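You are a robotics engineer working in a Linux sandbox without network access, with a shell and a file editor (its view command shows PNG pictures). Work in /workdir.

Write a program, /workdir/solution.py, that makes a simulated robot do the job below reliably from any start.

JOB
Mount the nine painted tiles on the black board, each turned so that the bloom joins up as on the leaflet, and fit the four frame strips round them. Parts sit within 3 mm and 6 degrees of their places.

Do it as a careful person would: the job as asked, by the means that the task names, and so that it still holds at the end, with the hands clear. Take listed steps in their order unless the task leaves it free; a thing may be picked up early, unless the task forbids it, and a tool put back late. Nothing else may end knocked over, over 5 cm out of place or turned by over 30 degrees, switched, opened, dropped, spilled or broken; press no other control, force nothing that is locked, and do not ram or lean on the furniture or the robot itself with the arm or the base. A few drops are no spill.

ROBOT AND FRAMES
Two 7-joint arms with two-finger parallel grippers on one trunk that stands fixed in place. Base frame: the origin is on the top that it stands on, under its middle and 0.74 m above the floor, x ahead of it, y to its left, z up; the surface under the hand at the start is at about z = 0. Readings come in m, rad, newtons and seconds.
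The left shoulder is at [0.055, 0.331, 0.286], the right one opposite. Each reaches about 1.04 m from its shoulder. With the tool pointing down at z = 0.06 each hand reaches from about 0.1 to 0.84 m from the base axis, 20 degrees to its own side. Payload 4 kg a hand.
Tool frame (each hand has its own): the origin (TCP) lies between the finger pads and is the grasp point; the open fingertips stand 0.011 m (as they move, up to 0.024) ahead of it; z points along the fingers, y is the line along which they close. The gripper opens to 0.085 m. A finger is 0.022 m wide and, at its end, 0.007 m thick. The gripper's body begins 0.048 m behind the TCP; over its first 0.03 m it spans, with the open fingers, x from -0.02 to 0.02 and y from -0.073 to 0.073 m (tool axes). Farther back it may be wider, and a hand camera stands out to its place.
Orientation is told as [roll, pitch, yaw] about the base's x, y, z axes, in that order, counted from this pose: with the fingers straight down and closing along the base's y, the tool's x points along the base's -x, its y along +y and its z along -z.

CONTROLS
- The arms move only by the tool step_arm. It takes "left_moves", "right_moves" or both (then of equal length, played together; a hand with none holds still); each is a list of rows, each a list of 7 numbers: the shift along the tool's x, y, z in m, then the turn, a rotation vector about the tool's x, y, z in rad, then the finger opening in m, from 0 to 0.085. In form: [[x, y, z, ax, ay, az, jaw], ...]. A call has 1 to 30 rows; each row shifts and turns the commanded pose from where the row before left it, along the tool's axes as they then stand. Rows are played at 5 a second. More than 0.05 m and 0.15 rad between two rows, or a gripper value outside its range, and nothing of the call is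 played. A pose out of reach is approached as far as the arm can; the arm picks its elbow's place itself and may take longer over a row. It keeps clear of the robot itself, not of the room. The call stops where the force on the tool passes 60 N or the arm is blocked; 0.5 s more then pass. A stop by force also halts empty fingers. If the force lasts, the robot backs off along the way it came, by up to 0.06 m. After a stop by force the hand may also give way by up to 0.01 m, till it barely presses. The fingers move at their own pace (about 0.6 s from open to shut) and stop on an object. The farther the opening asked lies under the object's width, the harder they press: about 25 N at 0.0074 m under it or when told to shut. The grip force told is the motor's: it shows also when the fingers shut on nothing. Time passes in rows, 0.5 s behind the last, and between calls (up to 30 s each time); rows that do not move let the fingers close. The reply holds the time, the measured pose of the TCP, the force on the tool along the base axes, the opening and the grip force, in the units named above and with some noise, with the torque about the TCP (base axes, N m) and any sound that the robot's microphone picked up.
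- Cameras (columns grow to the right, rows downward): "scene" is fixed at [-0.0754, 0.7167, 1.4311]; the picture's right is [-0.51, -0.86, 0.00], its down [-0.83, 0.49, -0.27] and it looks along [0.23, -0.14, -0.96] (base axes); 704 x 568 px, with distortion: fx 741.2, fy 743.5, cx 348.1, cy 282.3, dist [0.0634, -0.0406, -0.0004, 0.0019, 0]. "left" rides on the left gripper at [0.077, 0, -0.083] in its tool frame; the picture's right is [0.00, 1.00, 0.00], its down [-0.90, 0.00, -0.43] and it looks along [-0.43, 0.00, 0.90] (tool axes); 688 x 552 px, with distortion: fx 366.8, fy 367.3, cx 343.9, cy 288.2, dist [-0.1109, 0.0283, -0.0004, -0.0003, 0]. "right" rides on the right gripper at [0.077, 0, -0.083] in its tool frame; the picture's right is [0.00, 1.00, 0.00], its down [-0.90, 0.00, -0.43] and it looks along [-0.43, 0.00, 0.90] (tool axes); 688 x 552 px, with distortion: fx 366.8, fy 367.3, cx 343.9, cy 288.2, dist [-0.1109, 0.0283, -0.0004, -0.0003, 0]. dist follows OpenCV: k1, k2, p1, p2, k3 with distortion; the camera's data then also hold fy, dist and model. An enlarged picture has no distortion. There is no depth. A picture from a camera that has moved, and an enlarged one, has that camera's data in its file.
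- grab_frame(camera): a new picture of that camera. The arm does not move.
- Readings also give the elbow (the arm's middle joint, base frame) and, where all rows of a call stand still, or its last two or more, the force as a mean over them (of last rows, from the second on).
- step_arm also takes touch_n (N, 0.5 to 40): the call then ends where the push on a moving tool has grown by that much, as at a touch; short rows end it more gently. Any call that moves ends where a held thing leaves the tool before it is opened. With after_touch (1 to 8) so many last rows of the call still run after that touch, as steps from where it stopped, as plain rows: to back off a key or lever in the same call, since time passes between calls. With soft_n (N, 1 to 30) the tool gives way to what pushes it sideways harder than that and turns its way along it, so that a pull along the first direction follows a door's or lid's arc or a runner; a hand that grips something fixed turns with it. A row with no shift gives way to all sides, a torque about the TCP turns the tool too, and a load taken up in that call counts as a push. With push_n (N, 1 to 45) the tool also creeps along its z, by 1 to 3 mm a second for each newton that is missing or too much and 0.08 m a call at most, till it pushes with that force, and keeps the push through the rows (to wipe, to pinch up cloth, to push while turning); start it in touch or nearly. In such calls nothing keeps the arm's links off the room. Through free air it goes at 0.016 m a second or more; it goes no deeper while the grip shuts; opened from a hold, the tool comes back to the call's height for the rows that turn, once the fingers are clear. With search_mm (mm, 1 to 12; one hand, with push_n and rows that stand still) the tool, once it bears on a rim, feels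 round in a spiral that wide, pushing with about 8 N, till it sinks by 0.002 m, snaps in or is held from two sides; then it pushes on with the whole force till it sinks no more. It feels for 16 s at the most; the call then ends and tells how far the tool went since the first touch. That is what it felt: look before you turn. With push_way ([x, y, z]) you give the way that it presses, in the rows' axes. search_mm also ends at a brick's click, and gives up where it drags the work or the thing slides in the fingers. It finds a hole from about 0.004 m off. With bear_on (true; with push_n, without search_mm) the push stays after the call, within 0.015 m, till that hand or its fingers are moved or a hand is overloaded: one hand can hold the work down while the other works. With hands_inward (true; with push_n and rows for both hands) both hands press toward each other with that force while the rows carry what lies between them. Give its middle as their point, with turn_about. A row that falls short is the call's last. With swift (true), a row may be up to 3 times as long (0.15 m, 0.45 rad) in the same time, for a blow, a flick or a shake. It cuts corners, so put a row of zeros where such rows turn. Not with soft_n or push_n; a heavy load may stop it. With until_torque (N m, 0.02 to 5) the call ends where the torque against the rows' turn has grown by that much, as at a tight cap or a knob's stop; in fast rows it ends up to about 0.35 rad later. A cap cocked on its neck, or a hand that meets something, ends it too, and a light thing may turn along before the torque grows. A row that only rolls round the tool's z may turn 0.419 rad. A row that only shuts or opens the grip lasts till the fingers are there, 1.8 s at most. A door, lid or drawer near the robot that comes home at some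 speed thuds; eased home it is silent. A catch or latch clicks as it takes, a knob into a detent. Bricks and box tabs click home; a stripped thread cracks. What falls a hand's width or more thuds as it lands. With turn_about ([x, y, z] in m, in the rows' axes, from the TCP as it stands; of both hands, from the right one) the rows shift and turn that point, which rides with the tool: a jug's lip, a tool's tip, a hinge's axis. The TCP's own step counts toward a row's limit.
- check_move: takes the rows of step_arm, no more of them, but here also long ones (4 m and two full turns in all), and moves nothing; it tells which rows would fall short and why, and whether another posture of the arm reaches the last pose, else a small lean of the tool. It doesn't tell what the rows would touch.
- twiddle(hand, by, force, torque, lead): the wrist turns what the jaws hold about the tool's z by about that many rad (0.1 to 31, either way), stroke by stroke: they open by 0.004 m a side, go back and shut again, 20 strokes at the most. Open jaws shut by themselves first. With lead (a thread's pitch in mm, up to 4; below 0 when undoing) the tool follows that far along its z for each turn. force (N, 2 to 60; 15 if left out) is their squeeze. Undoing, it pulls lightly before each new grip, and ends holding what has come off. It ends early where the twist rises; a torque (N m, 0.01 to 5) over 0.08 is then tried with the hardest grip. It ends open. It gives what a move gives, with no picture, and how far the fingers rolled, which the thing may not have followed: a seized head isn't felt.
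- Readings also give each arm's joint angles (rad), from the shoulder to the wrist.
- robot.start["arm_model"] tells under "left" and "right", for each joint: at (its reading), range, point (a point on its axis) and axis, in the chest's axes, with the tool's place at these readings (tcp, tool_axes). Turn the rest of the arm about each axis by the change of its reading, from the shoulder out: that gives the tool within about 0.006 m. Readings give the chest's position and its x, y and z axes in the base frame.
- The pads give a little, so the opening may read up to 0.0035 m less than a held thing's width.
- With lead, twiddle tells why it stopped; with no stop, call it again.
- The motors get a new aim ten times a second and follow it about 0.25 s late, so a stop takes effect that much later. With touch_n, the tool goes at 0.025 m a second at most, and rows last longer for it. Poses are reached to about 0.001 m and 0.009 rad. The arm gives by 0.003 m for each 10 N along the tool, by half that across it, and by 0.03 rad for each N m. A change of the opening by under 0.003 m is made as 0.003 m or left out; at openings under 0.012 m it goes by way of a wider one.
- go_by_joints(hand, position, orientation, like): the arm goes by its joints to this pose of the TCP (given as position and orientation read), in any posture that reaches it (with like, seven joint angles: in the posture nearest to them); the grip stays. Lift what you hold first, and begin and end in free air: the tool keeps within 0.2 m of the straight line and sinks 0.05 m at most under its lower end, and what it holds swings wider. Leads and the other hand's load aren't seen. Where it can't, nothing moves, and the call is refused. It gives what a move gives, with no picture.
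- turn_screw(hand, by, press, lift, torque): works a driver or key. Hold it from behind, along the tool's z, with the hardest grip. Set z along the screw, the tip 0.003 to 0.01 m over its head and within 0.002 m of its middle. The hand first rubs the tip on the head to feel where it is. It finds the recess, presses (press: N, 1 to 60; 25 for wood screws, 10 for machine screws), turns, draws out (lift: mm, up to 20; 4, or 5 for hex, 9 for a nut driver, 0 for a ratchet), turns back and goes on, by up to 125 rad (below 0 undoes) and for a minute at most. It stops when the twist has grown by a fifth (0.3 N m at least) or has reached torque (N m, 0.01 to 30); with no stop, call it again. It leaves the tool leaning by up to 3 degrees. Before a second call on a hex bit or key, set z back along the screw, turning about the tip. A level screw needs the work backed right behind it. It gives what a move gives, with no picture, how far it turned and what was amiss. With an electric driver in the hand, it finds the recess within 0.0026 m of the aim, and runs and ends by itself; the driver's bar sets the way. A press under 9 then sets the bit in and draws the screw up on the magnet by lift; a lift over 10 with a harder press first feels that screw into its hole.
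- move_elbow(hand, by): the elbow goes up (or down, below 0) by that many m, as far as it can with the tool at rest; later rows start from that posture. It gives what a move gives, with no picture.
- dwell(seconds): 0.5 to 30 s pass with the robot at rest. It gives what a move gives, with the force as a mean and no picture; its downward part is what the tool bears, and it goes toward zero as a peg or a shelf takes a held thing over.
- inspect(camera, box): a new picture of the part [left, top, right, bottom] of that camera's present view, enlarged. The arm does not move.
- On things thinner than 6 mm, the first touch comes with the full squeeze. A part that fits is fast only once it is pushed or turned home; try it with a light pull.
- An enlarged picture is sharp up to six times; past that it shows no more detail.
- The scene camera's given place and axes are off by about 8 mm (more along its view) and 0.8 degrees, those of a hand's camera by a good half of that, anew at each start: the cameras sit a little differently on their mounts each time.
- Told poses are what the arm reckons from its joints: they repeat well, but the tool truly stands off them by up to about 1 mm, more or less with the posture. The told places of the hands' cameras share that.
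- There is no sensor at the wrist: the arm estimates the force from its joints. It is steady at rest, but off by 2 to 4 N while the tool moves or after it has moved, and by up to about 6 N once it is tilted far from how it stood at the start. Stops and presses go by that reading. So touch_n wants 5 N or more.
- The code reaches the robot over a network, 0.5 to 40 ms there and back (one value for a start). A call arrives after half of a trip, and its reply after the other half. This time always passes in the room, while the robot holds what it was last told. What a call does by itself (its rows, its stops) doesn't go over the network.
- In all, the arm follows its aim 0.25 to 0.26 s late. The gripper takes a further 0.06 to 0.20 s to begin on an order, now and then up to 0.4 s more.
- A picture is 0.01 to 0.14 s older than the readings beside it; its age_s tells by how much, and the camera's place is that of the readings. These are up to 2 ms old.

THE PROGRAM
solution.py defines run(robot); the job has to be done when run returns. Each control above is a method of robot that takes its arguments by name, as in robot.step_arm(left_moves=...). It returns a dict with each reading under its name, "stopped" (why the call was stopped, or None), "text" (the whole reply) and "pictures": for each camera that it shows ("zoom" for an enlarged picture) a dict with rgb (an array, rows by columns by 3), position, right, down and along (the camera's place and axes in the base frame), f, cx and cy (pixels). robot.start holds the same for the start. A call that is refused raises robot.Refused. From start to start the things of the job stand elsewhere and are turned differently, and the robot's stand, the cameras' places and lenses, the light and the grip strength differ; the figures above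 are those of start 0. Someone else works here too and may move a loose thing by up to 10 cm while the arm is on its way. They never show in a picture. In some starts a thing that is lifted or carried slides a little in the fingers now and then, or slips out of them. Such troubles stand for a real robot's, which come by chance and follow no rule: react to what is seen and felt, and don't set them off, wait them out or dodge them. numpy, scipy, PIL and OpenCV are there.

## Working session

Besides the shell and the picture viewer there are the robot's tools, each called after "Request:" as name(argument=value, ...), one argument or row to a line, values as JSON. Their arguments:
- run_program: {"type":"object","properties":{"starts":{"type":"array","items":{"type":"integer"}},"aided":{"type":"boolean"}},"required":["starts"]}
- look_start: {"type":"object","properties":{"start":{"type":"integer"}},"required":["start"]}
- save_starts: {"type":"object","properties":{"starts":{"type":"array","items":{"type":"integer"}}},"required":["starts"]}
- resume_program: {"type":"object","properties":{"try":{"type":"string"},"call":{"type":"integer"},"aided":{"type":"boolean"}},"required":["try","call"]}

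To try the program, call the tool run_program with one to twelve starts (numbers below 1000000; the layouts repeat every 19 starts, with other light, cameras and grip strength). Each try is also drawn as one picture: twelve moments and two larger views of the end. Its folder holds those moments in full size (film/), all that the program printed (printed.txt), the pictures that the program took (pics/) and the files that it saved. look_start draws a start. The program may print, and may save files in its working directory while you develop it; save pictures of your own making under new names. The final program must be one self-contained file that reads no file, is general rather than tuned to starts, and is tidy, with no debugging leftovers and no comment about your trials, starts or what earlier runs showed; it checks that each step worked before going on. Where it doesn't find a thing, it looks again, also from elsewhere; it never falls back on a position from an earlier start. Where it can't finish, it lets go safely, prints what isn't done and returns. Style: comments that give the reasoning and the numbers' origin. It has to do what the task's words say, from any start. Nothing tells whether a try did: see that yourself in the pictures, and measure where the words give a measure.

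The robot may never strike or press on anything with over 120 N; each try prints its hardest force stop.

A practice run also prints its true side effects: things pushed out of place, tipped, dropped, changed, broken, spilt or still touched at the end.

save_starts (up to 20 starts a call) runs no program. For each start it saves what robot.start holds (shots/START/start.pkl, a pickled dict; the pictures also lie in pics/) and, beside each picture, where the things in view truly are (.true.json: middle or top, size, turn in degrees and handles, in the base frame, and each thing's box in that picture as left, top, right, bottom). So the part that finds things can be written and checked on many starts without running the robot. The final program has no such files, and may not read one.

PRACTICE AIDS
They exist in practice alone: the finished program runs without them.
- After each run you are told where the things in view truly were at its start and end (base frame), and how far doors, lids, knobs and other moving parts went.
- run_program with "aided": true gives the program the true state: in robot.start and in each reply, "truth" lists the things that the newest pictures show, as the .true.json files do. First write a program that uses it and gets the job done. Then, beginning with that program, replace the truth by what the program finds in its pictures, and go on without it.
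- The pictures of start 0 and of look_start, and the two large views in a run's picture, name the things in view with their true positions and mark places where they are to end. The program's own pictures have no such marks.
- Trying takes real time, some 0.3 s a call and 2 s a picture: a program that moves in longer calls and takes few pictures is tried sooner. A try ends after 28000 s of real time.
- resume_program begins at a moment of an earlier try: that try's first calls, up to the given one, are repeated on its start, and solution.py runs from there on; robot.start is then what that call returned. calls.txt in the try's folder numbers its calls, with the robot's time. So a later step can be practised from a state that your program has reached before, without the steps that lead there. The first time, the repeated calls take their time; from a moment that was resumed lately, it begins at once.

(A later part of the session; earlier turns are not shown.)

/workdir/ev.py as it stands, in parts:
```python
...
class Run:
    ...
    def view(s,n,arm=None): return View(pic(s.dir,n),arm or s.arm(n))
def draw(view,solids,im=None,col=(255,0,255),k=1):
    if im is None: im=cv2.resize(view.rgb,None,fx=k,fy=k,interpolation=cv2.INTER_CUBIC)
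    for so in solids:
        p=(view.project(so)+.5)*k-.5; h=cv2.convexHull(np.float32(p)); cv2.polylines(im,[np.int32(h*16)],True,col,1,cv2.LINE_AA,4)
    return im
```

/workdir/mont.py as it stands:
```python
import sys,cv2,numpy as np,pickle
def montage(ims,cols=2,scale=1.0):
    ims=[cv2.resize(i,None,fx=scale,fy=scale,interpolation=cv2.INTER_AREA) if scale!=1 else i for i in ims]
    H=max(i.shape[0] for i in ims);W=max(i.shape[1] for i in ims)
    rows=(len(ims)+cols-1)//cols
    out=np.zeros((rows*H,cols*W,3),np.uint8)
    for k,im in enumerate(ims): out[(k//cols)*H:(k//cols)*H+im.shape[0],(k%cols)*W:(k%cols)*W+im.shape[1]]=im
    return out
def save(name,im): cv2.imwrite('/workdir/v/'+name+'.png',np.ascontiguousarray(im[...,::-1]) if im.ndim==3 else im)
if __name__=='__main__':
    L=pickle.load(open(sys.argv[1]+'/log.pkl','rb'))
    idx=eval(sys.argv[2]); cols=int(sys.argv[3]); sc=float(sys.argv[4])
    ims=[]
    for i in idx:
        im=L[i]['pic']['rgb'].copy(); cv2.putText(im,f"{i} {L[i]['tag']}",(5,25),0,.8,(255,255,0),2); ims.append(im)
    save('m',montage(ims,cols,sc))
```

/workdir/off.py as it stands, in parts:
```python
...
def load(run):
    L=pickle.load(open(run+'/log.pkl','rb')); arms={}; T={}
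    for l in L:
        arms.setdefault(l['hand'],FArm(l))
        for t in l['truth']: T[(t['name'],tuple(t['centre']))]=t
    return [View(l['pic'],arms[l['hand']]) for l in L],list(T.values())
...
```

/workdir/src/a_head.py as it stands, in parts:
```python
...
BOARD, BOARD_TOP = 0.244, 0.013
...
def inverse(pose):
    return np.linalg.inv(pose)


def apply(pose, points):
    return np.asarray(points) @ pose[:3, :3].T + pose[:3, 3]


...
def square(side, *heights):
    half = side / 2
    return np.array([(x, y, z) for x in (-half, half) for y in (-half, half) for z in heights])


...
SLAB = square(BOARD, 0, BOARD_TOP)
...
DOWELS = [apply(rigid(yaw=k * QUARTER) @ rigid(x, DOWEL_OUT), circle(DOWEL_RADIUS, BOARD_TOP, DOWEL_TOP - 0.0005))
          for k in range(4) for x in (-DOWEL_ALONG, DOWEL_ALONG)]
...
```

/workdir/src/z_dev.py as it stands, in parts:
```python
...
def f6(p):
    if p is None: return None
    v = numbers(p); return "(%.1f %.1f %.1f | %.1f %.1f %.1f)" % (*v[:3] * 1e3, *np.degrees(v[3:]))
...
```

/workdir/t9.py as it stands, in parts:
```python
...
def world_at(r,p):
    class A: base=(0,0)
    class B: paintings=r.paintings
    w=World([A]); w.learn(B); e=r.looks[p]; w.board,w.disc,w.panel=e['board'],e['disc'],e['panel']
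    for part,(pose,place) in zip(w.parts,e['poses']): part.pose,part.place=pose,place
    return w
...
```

```bash
cd /workdir; cut -c1-220 runs/018_start212/dev.txt | head; python3 - <<'E'
from ev import *
r=Run('018_start212')
for p,e in list(r.looks.items())[:7]: print(p,e['arm'][0],np.round(e['at'],2),np.round(e['joints'],2))
for k in range(19):
    s=pickle.load(open(f'shots/{k}/start.pkl','rb'))
    print(k,*[f"{np.round(s[h+'_position'],2)} {np.round(s[h+'_joint angles'],1)}" for h in ('left','right')])
E
head -12 runs/018_start212/calls.txt
```

```text
[43 p12 27s]   check: left hand would fall short: row 2 (row 2: joint 1 at its end (1 is at the shoulder); short by 0.055 m and 0.14 rad; another postur
[44 p12 27s]   check: left hand would fall short: row 2 (row 2: joint 1 at its end (1 is at the shoulder); short by 0.116 m and 0.227 rad; another postu
[44 p12 30s] disc (362.5 -532.7 1.4 | 0.0 -0.0 0.0) true(358 -535 48 | -90 t0)
[44 p12 30s] survey 12 board (368.0 -5.5 0.0 | -90.2 0.0 0.0) panel (620.8 -87.9 60.0 | -89.2 -0.0 60.0) disc (362.5 -532.7 1.4 | 0.0 -0.0 0.0)
[45 p12 32s]   check: left hand would fall short: row 2 (row 2: joint 1 at its end (1 is at the shoulder); short by 0.116 m and 0.244 rad; another postu
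[46 p12 32s]   check: left hand would fall short: row 2 (row 2: joint 1 at its end (1 is at the shoulder); short by 0.039 m and 0.07 rad; another postur
[50 p13 35s]   check: left hand would fall short: row 2 (row 2: joint 1 at its end (1 is at the shoulder); short by 0.042 m and 0.541 rad; another postu
[51 p13 35s]   check: left hand would fall short: row 2 (row 2: joint 1 at its end (1 is at the shoulder); short by 0.057 m and 1.1 rad; another posture
[56 p13 37s] TROUBLE in calibrate the left arm did not arrive: it fell short
[63 p13 41s] END {'t_check_move': 4, 't_step_arm': 21, 't_grab_frame': 12}
1 r [ 0.34 -0.57  0.33  5.23  0.35  0.  ] [-0.8   0.39 -0.02  1.35 -0.09  1.74  2.87]
2 r [ 0.44 -0.65  0.33  5.23 -0.    0.  ] [-0.71  0.46 -0.02  1.19  0.01  1.49  2.79]
3 r [ 0.43 -0.29  0.33  6.04  0.35  0.  ] [-0.19  0.41 -0.34  1.35  0.    1.73  2.76]
4 r [ 0.56 -0.28  0.33  6.03 -0.    0.  ] [-0.09  0.48 -0.33  1.18  0.15  1.5   2.68]
5 r [ 0.32 -0.07  0.33  6.74  0.35 -0.  ] [ 0.36  0.46 -0.59  1.33  0.09  1.74  2.66]
6 r [ 0.41  0.03  0.33  6.74  0.   -0.  ] [ 0.49  0.52 -0.56  1.17  0.27  1.53  2.59]
7 l [0.09 0.7  0.33 1.85 0.35 0.  ] [ 0.82 -0.85  1.53  1.38  0.56  1.92  2.09]
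0 [0.06 0.8  0.29] [-1.4  0.4  0.2  1.4 -0.1  1.3 -1.5] [0.37 0.05 0.24] [ 0.9  0.5 -0.   1.4  0.   1.2  2.2]
1 [0.42 0.19 0.33] [-0.   0.2 -0.5  1.6  0.1  1.4  2.6] [ 0.5  -0.21  0.24] [-0.3  0.6 -0.9  1.5  0.4  1.3  2.5]
2 [0.51 0.44 0.28] [ 0.4  0.6  1.1  1.5 -0.5  1.4 -2.4] [ 0.45 -0.07  0.28] [ 0.3  0.4 -0.4  1.4  0.2  1.3  2.4]
3 [0.46 0.29 0.26] [-0.7  0.6 -1.3  1.7  0.6  1.3  2.4] [ 0.44 -0.15  0.25] [-0.   0.4 -0.7  1.6  0.3  1.2  2.4]
4 [0.4  0.23 0.33] [-0.7  0.5 -1.6  1.7  0.5  1.5  2.3] [ 0.43 -0.18  0.33] [-0.2  0.3 -0.8  1.5  0.2  1.4  2.5]
5 [0.44 0.14 0.26] [-0.1  0.4 -0.8  1.6  0.3  1.2  2.4] [ 0.47 -0.28  0.34] [-0.7  0.5 -1.4  1.4  0.5  1.6  2.5]
6 [0.46 0.29 0.26] [-0.7  0.5 -1.1  1.7  0.5  1.3  2.6] [ 0.46 -0.06  0.27] [ 0.4  0.4 -0.2  1.4  0.1  1.3  2.4]
7 [0.42 0.2  0.3 ] [-0.2  0.2 -0.7  1.7  0.2  1.3  2.6] [ 0.48 -0.25  0.31] [-0.6  0.6 -1.3  1.5  0.6  1.5  2.4]
8 [0.45 0.31 0.29] [-0.8  0.5 -1.3  1.6  0.5  1.4  2.6] [ 0.38 -0.03  0.34] [ 0.8  0.3  0.   1.4 -0.   1.5  2.4]
9 [0.4  0.49 0.29] [ 0.3  0.2  0.9  1.7 -0.2  1.3 -2.5] [0.38 0.02 0.31] [ 0.9  0.4  0.1  1.4 -0.   1.4  2.3]
10 [0.42 0.4  0.35] [ 0.5  0.1  0.8  1.6 -0.1  1.4 -2.8] [0.38 0.02 0.25] [ 0.8  0.4 -0.1  1.5  0.   1.2  2.3]
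11 [0.48 0.46 0.3 ] [ 0.4  0.4  1.   1.5 -0.4  1.4 -2.5] [ 0.38 -0.02  0.27] [ 0.7  0.3 -0.1  1.5  0.   1.3  2.3]
12 [0.43 0.46 0.26] [ 0.3  0.3  0.8  1.8 -0.2  1.2 -2.5] [0.37 0.06 0.34] [ 0.9  0.5  0.   1.1 -0.   1.5  2.3]
13 [0.48 0.55 0.3 ] [ 0.   0.5  0.8  1.4 -0.3  1.4 -2.4] [0.38 0.01 0.26] [ 0.8  0.4 -0.   1.5  0.   1.2  2.3]
14 [0.51 0.28 0.27] [-0.6  0.6 -1.2  1.5  0.6  1.4  2.5] [ 0.43 -0.16  0.26] [-0.1  0.4 -0.7  1.7  0.2  1.2  2.5]
15 [0.44 0.13 0.26] [ 0.   0.4 -0.7  1.6  0.3  1.2  2.4] [ 0.46 -0.29  0.31] [-0.8  0.6 -1.5  1.6  0.6  1.5  2.4]
16 [0.07 0.68 0.34] [-1.2  0.1  0.4  1.7 -0.   1.4 -1.5] [0.37 0.05 0.27] [ 0.9  0.5  0.   1.4 -0.   1.3  2.3]
17 [0.39 0.25 0.31] [-0.7  0.2 -1.2  1.7  0.2  1.3  2.6] [ 0.44 -0.15  0.25] [-0.   0.4 -0.7  1.7  0.2  1.2  2.4]
18 [0.47 0.34 0.33] [-0.9  0.7 -1.5  1.5  0.7  1.6  2.5] [ 0.45 -0.08  0.27] [ 0.2  0.5 -0.5  1.5  0.2  1.3  2.4]
1 0.1 s check_move
2 5.7 s step_arm
3 5.7 s check_move
4 9.2 s step_arm
5 9.3 s check_move
6 11.4 s step_arm
7 11.5 s grab_frame
8 11.6 s check_move
9 13.5 s step_arm
10 13.5 s grab_frame
11 13.6 s check_move
12 16.6 s step_arm
```

Request:
save_starts(
  starts=[212,231,250,269,288,307],
)

```text
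shots/212: start.pkl, pics/000_scene.true.json, pics/000_right.true.json, pics/000_left.true.json
shots/231: start.pkl, pics/000_scene.true.json, pics/000_right.true.json, pics/000_left.true.json
shots/250: start.pkl, pics/000_scene.true.json, pics/000_right.true.json, pics/000_left.true.json
shots/269: start.pkl, pics/000_scene.true.json, pics/000_right.true.json, pics/000_left.true.json
shots/288: start.pkl, pics/000_scene.true.json, pics/000_right.true.json, pics/000_left.true.json
shots/307: start.pkl, pics/000_scene.true.json, pics/000_right.true.json, pics/000_left.true.json
```

```bash
cd /workdir; python3 - <<'E'
from ev import *
for k in (212, 231, 250, 269, 288, 307):
    s=pickle.load(open(f'shots/{k}/start.pkl','rb'))
    print(k,*[f"{np.round(s[h+'_position'],2)} {np.round(s[h+'_joint angles'],1)}" for h in ('left','right')])
E
awk -F'[][ ]' '$2>=335 && $2<=392' runs/018_start222/dev.txt | cut -c1-180
```

```text
212 [0.47 0.28 0.27] [ 2.4 -0.9  1.4  1.7  0.9  1.6  2.2] [ 0.45 -0.1   0.31] [ 0.2  0.4 -0.5  1.4  0.2  1.4  2.4]
231 [0.51 0.38 0.27] [ 0.6  0.6  1.2  1.5 -0.5  1.4 -2.5] [ 0.44 -0.14  0.29] [-0.   0.4 -0.7  1.5  0.2  1.3  2.4]
250 [0.54 0.28 0.25] [-0.5  0.7 -1.1  1.4  0.6  1.4  2.5] [ 0.45 -0.11  0.24] [ 0.2  0.4 -0.5  1.6  0.2  1.2  2.4]
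269 [0.54 0.31 0.26] [-0.6  0.7 -1.2  1.4  0.7  1.4  2.6] [ 0.45 -0.08  0.34] [ 0.4  0.4 -0.3  1.3  0.1  1.5  2.5]
288 [0.4  0.23 0.32] [-0.6  0.2 -1.   1.7  0.2  1.4  2.7] [ 0.45 -0.1   0.28] [ 0.1  0.4 -0.6  1.5  0.2  1.3  2.4]
307 [0.48 0.26 0.26] [-0.2  0.4 -0.5  1.6  0.2  1.2  2.8] [ 0.45 -0.09  0.32] [ 0.3  0.4 -0.4  1.4  0.1  1.4  2.5]
[335 p72 447s] PLAN white False left (-0.0 -22.0 19.9 | -90.0 28.6 0.0) 0.070 None (170.2 242.5 10.0 | 118.0 0.0 0.0) lift [0. 0.]
[339 p73 452s]   track white True (84.4 424.7 10.0 | 140.9 -0.0 0.0) true(84 425 10 | 141 t0) m0.85
[344 p73 453s]   lower -0.1 0.2 0.1|-1 0 0 > -0.0 0.1 0.3|-1 1 2 
[347 p74 456s]   inhand (83.9 423.9 58.6 | 140.9 -0.1 3.4) true(84 425 57 | 141 t0) g (0.4 -21.8 19.8 | -90.2 25.3 -0.1) m0.87
[347 p74 456s] TROUBLE in carry_out there is no clear way for the tile for row 2, column 2
[350 p75 458s]   inhand (84.7 423.9 57.4 | 140.8 -0.2 2.0) true(85 425 56 | 141 t3) g (0.4 -21.4 20.1 | -90.1 23.5 -0.1) m0.86
[355 p75 461s]   lower 0.1 1.1 0.2|1 -1 1 > 0.4 1.6 13.0|0 8 -2 
[364 p76 464s] found white (84.1 425.6 10.0 | 141.4 -0.0 0.0) true(84 426 10 | 141 t0)
[369 p77 468s]   board True (391.6 33.4 -0.2 | -99.9 -0.0 0.0) true(392 33 18 | 170 t0) [215, 21, 156]/[222, 22, 160]
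[369 p77 468s]   track green True (468.4 88.0 23.0 | -99.9 -0.0 0.0) true(467 87 23 | -100 t0) m0.98
[369 p77 468s]   SEAT green True ['(-1.0 0.2 0.2 | -0.0 -0.0 0.0)']
[369 p77 468s]   track yellow True (456.9 22.9 23.0 | -99.8 -0.0 0.0) true(456 22 23 | -100 t0) m0.93
[369 p77 468s]   SEAT yellow True ['(-0.9 0.1 0.2 | 0.1 -0.0 0.0)']
[369 p77 468s]   track orange True (445.9 -43.6 23.0 | -100.2 -0.0 0.0) true(445 -44 23 | -100 t0) m0.99
[369 p77 468s]   SEAT orange True ['(0.5 0.7 0.2 | -0.3 -0.0 0.0)']
[369 p77 469s]   track teal True (403.4 99.0 23.0 | -100.3 -0.0 0.0) true(403 98 23 | -100 t0) m0.97
[369 p77 469s]   SEAT teal True ['(-0.6 0.3 0.2 | -0.4 -0.0 0.0)']
[369 p77 469s]   track red True (380.1 -31.9 23.0 | -100.2 -0.0 0.0) true(380 -32 23 | -100 t0) m0.99
[369 p77 469s]   SEAT red True ['(0.3 -0.2 0.2 | -0.3 -0.0 0.0)']
[369 p77 469s]   track blue True (337.7 110.4 23.0 | -100.4 -0.0 0.0) true(338 109 23 | -100 t0) m0.98
[369 p77 469s]   SEAT blue True ['(-0.5 -0.3 0.2 | -0.5 -0.0 0.0)']
[369 p77 469s]   track purple True (327.1 45.8 23.0 | -100.0 -0.0 0.0) true(327 45 23 | -100 t0) m0.98
[369 p77 469s]   SEAT purple True ['(-1.1 0.2 0.2 | -0.1 -0.0 0.0)']
[369 p77 469s]   track pink True (314.8 -20.6 23.0 | -100.3 -0.0 0.0) true(315 -21 23 | -100 t0) m0.99
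[369 p77 469s]   SEAT pink True ['(0.4 -0.4 0.2 | -0.4 -0.0 0.0)']
[369 p77 472s] PLAN white True None
[370 p77 477s] PLAN white False left (16.3 0.0 16.2 | 0.0 51.6 0.0) 0.064 None (341.6 440.2 10.0 | 141.4 0.0 0.0) lift [0. 0.]
[372 p78 479s]   track white True (84.2 425.3 10.0 | 141.3 -0.0 0.0) true(84 426 10 | 141 t0) m0.93
[377 p78 480s]   lower -0.5 0.3 -0.5|-1 -3 -5 > -0.2 -0.2 -0.1|-1 -1 -5 
[380 p79 482s]   inhand (84.4 424.9 56.6 | 141.4 1.9 -0.2) true(84 426 57 | 141 t0) g (16.5 -0.5 17.1 | 0.0 49.6 0.0) m0.94
[382 p80 485s]   inhand (341.1 440.1 56.5 | 141.4 0.6 0.0) true(340 441 57 | 141 t2) g (16.5 -0.5 17.6 | -0.0 49.0 -0.1) m0.93
[387 p80 487s]   lower -0.2 0.2 -0.1|4 3 5 > 0.6 -0.0 1.6|-3 8 -2 
[391 p81 489s]   track white True (342.1 440.6 10.0 | 141.2 -0.0 0.0) true(342 441 10 | 141 t0) m1.00
[391 p81 489s]   SEAT white False []
[392 p81 489s] PLAN white True left (0.0 0.0 19.8 | 0.0 -0.0 0.0) 0.070 0 (391.6 33.4 22.8 | -99.9 -0.0 0.0) lift [0. 0.]
```

```bash
cd /workdir; python3 - <<'E'
from t9 import *
ims=[]
for key,p in (('018_start209',77),('018_start222',94)):
    r=Run(key); v=r.view(p); w=world_at(r,p); ims.append(draw(v,[apply(w.board,s) for s in [SLAB]+DOWELS])[:480])
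save('m',np.hstack(ims))
E
awk -F'[][ ]' '($2>=262 && $2<=300)||($2>=475&&$2<=505)' runs/018_start222/dev.txt | grep -v -E "SEAT|track (gr|ye|or|te|re|bl|pu|pi)"| cut -c1-170
```

```text
[262 p58 360s] PLAN purple True left (0.0 0.0 19.8 | 0.0 -0.0 0.0) 0.070 0 (326.6 45.0 22.8 | -99.9 -0.0 0.0) lift [0. 0.]
[270 p59 368s]   lower 0.1 -0.1 0.1|-5 2 -2 > -0.1 0.0 -0.3|-5 2 -3 
[273 p60 372s]   inhand (551.1 280.6 56.4 | -117.3 -0.4 -0.1) true(551 280 57 | -117 t0) g (-0.5 -0.1 20.6 | -0.3 0.5 -0.1) m0.97
[274 p60 373s]   stopped: stopped in row 5 (left hand): the held thing left the tool; the commanded p [[0.6, 0.9, -0.6]]
[274 p60 373s] TROUBLE in carry_out the left arm did not arrive: stopped in row 5 (left hand): the held thing left the tool; the commanded pose is now the measured one
[278 p61 376s] found purple (520.9 246.5 10.0 | -114.9 -0.0 0.0) true(521 245 10 | -115 t0)
[281 p62 378s]   board True (391.9 33.8 -0.2 | -99.9 -0.0 0.0) true(392 33 18 | 170 t0) [213, 53, 141]/[219, 65, 159]
[284 p62 384s] PLAN pink True right (0.0 0.0 19.8 | 90.0 -0.0 0.0) 0.070 0 (315.5 -19.8 22.8 | -99.9 -0.0 0.0) lift [0. 0.]
[292 p63 391s]   lower 0.1 0.3 0.0|2 0 -5 > -0.2 -0.0 -0.1|2 0 -5 
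[295 p64 394s]   inhand (157.7 207.0 56.1 | -94.3 -0.1 0.8) true(157 206 57 | -94 t0) g (0.2 -0.6 20.7 | 90.0 0.8 -0.3) m0.98
[297 p65 398s]   inhand (316.9 -19.1 57.5 | -99.6 0.0 0.1) true(316 -20 58 | -100 t1) g (0.1 -0.5 20.6 | 90.0 0.8 -0.5) m0.98
[297 p65 398s]   board True (391.1 33.5 -0.2 | -99.9 -0.0 0.0) true(392 33 18 | 170 t0) [80, 39, 45]/[81, 47, 61]
[475 p98 539s]   track strip3 True (347.5 -171.8 11.0 | -174.6 -0.0 0.0) true(348 -172 11 | -175 t0) [112, 32]/[136, 32]
[480 p98 541s]   lower 0.8 -0.1 -0.1|3 4 -2 > 0.3 0.3 0.0|3 4 -2 
[483 p99 542s]   inhand (347.6 -171.3 58.6 | -174.4 0.2 -0.1) true(348 -172 58 | -175 t0) g (0.2 0.0 23.7 | -0.0 0.0 -0.0) [59, 32]/[59, 32]
[484 p99 543s]   stopped: stopped in row 5 (right hand): the held thing left the tool; the commanded  [[1.0, -0.6, 0.0]]
[484 p99 543s] TROUBLE in carry_out the right arm did not arrive: stopped in row 5 (right hand): the held thing left the tool; the commanded pose is now the measured one
[488 p100 545s] found strip3 (336.1 -159.3 11.9 | 173.3 -0.4 7.1) true(337 -159 11 | 173 t0)
[491 p101 547s]   board True (391.4 33.8 -0.2 | -99.9 -0.0 0.0) true(392 33 18 | 170 t0) [160, 88]/[167, 120]
[491 p101 547s]   track white True (391.5 34.7 23.0 | -99.8 -0.0 0.0) true(391 34 23 | -100 t0) m0.91
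[491 p101 548s]   track strip1 True (371.7 -76.8 24.0 | 170.1 -0.0 0.0) true(372 -78 24 | 170 t0) [115, 32]/[122, 32]
[492 p101 550s] PLAN strip4 True right (70.0 -0.0 24.5 | 180.0 -0.0 0.0) 0.036 0 (502.7 14.3 23.8 | -99.9 -0.0 0.0) lift [0.028 0.028]
[494 p102 551s]   track strip4 True (429.1 -408.6 11.0 | 177.3 -0.0 0.0) true(430 -409 11 | 177 t0) [99, 16]/[99, 16]
[494 p102 551s]   track strip2 True (436.8 -319.0 11.0 | 174.6 -0.0 0.0) true(438 -320 11 | 175 t0) [54, 16]/[72, 16]
[495 p102 553s] PLAN strip4 True right (-70.0 0.0 24.5 | 0.0 -0.0 0.0) 0.036 0 (502.7 14.3 23.8 | -99.9 -0.0 0.0) lift [0.028 0.028]
[497 p103 554s]   track strip4 True (429.1 -408.7 11.0 | 177.3 -0.0 0.0) true(430 -409 11 | 177 t0) [81, 16]/[98, 16]
[497 p103 554s]   track strip2 True (436.9 -319.0 11.0 | 174.5 -0.0 0.0) true(438 -320 11 | 175 t0) [54, 16]/[72, 16]
[502 p103 555s]   lower -0.2 -0.5 -0.1|-1 2 -2 > -0.3 -0.9 -0.8|-1 0 -2 
[505 p104 557s]   inhand (457.1 -380.7 56.5 | 177.4 0.5 0.3) true(458 -381 58 | 177 t0) g (-70.0 0.1 25.2 | -0.1 -0.5 -0.4) [57, 16]/[57, 16]
```

View /workdir/v/m.png

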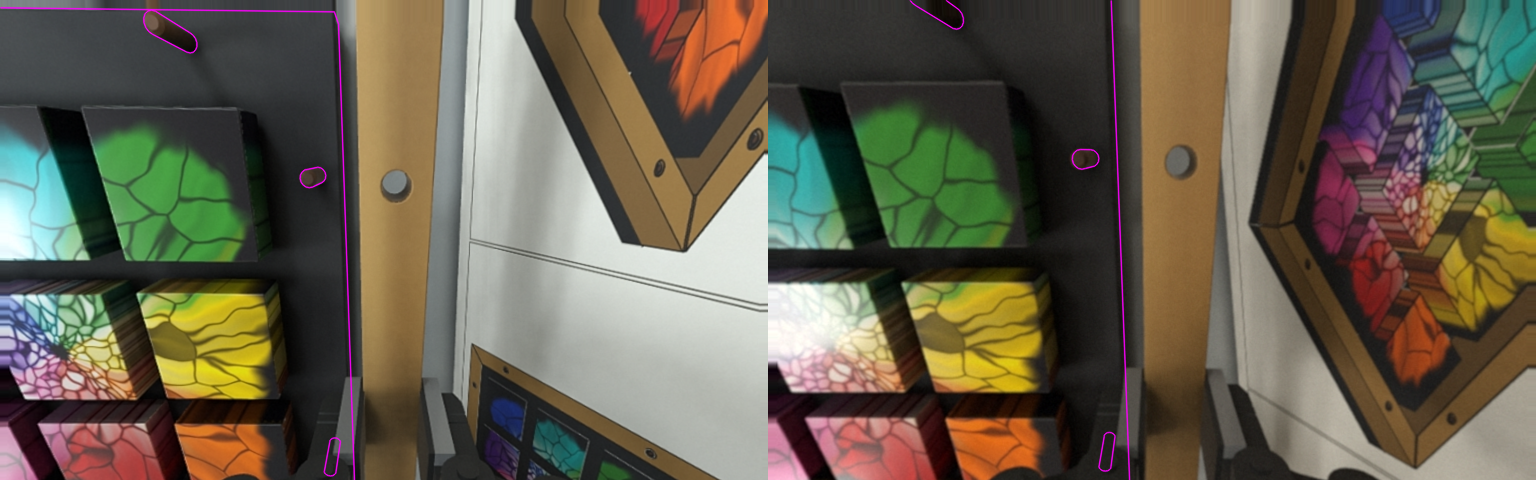

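```bash
cd /workdir; python3 - <<'E'
from t9 import *
ims=[]
for key,p in (('018_start209',77),('018_start222',94),('018_start218',76),('018_start218',81)):
    r=Run(key); v=r.view(p); w=world_at(r,p)
    v.rgb=(255*(v.rgb/255.)**.5).astype(np.uint8)
    top=apply(w.board,square(BOARD,BOARD_TOP))
    im=draw(v,[apply(w.board,s) for s in [SLAB]+DOWELS],k=3); im=draw(v,[top],im,(0,255,0),k=3)
    ims.append(im[0:750,690:1590] if key!='018_start218' else im[0:750,:][:,600:1800][:,::1][:,150:1050]); print(f6(inverse(w.board)@v.pose))
save('m',np.vstack([np.hstack(ims[:2]),np.hstack(ims[2:])]))
E
```

```text
(-78.0 139.0 173.5 | 90.5 -0.1 154.6)
(-72.6 137.2 169.7 | 89.9 0.2 154.2)
(-81.5 161.8 184.4 | 89.3 -0.3 155.0)
(161.3 83.4 184.4 | -0.5 -0.3 154.5)
```

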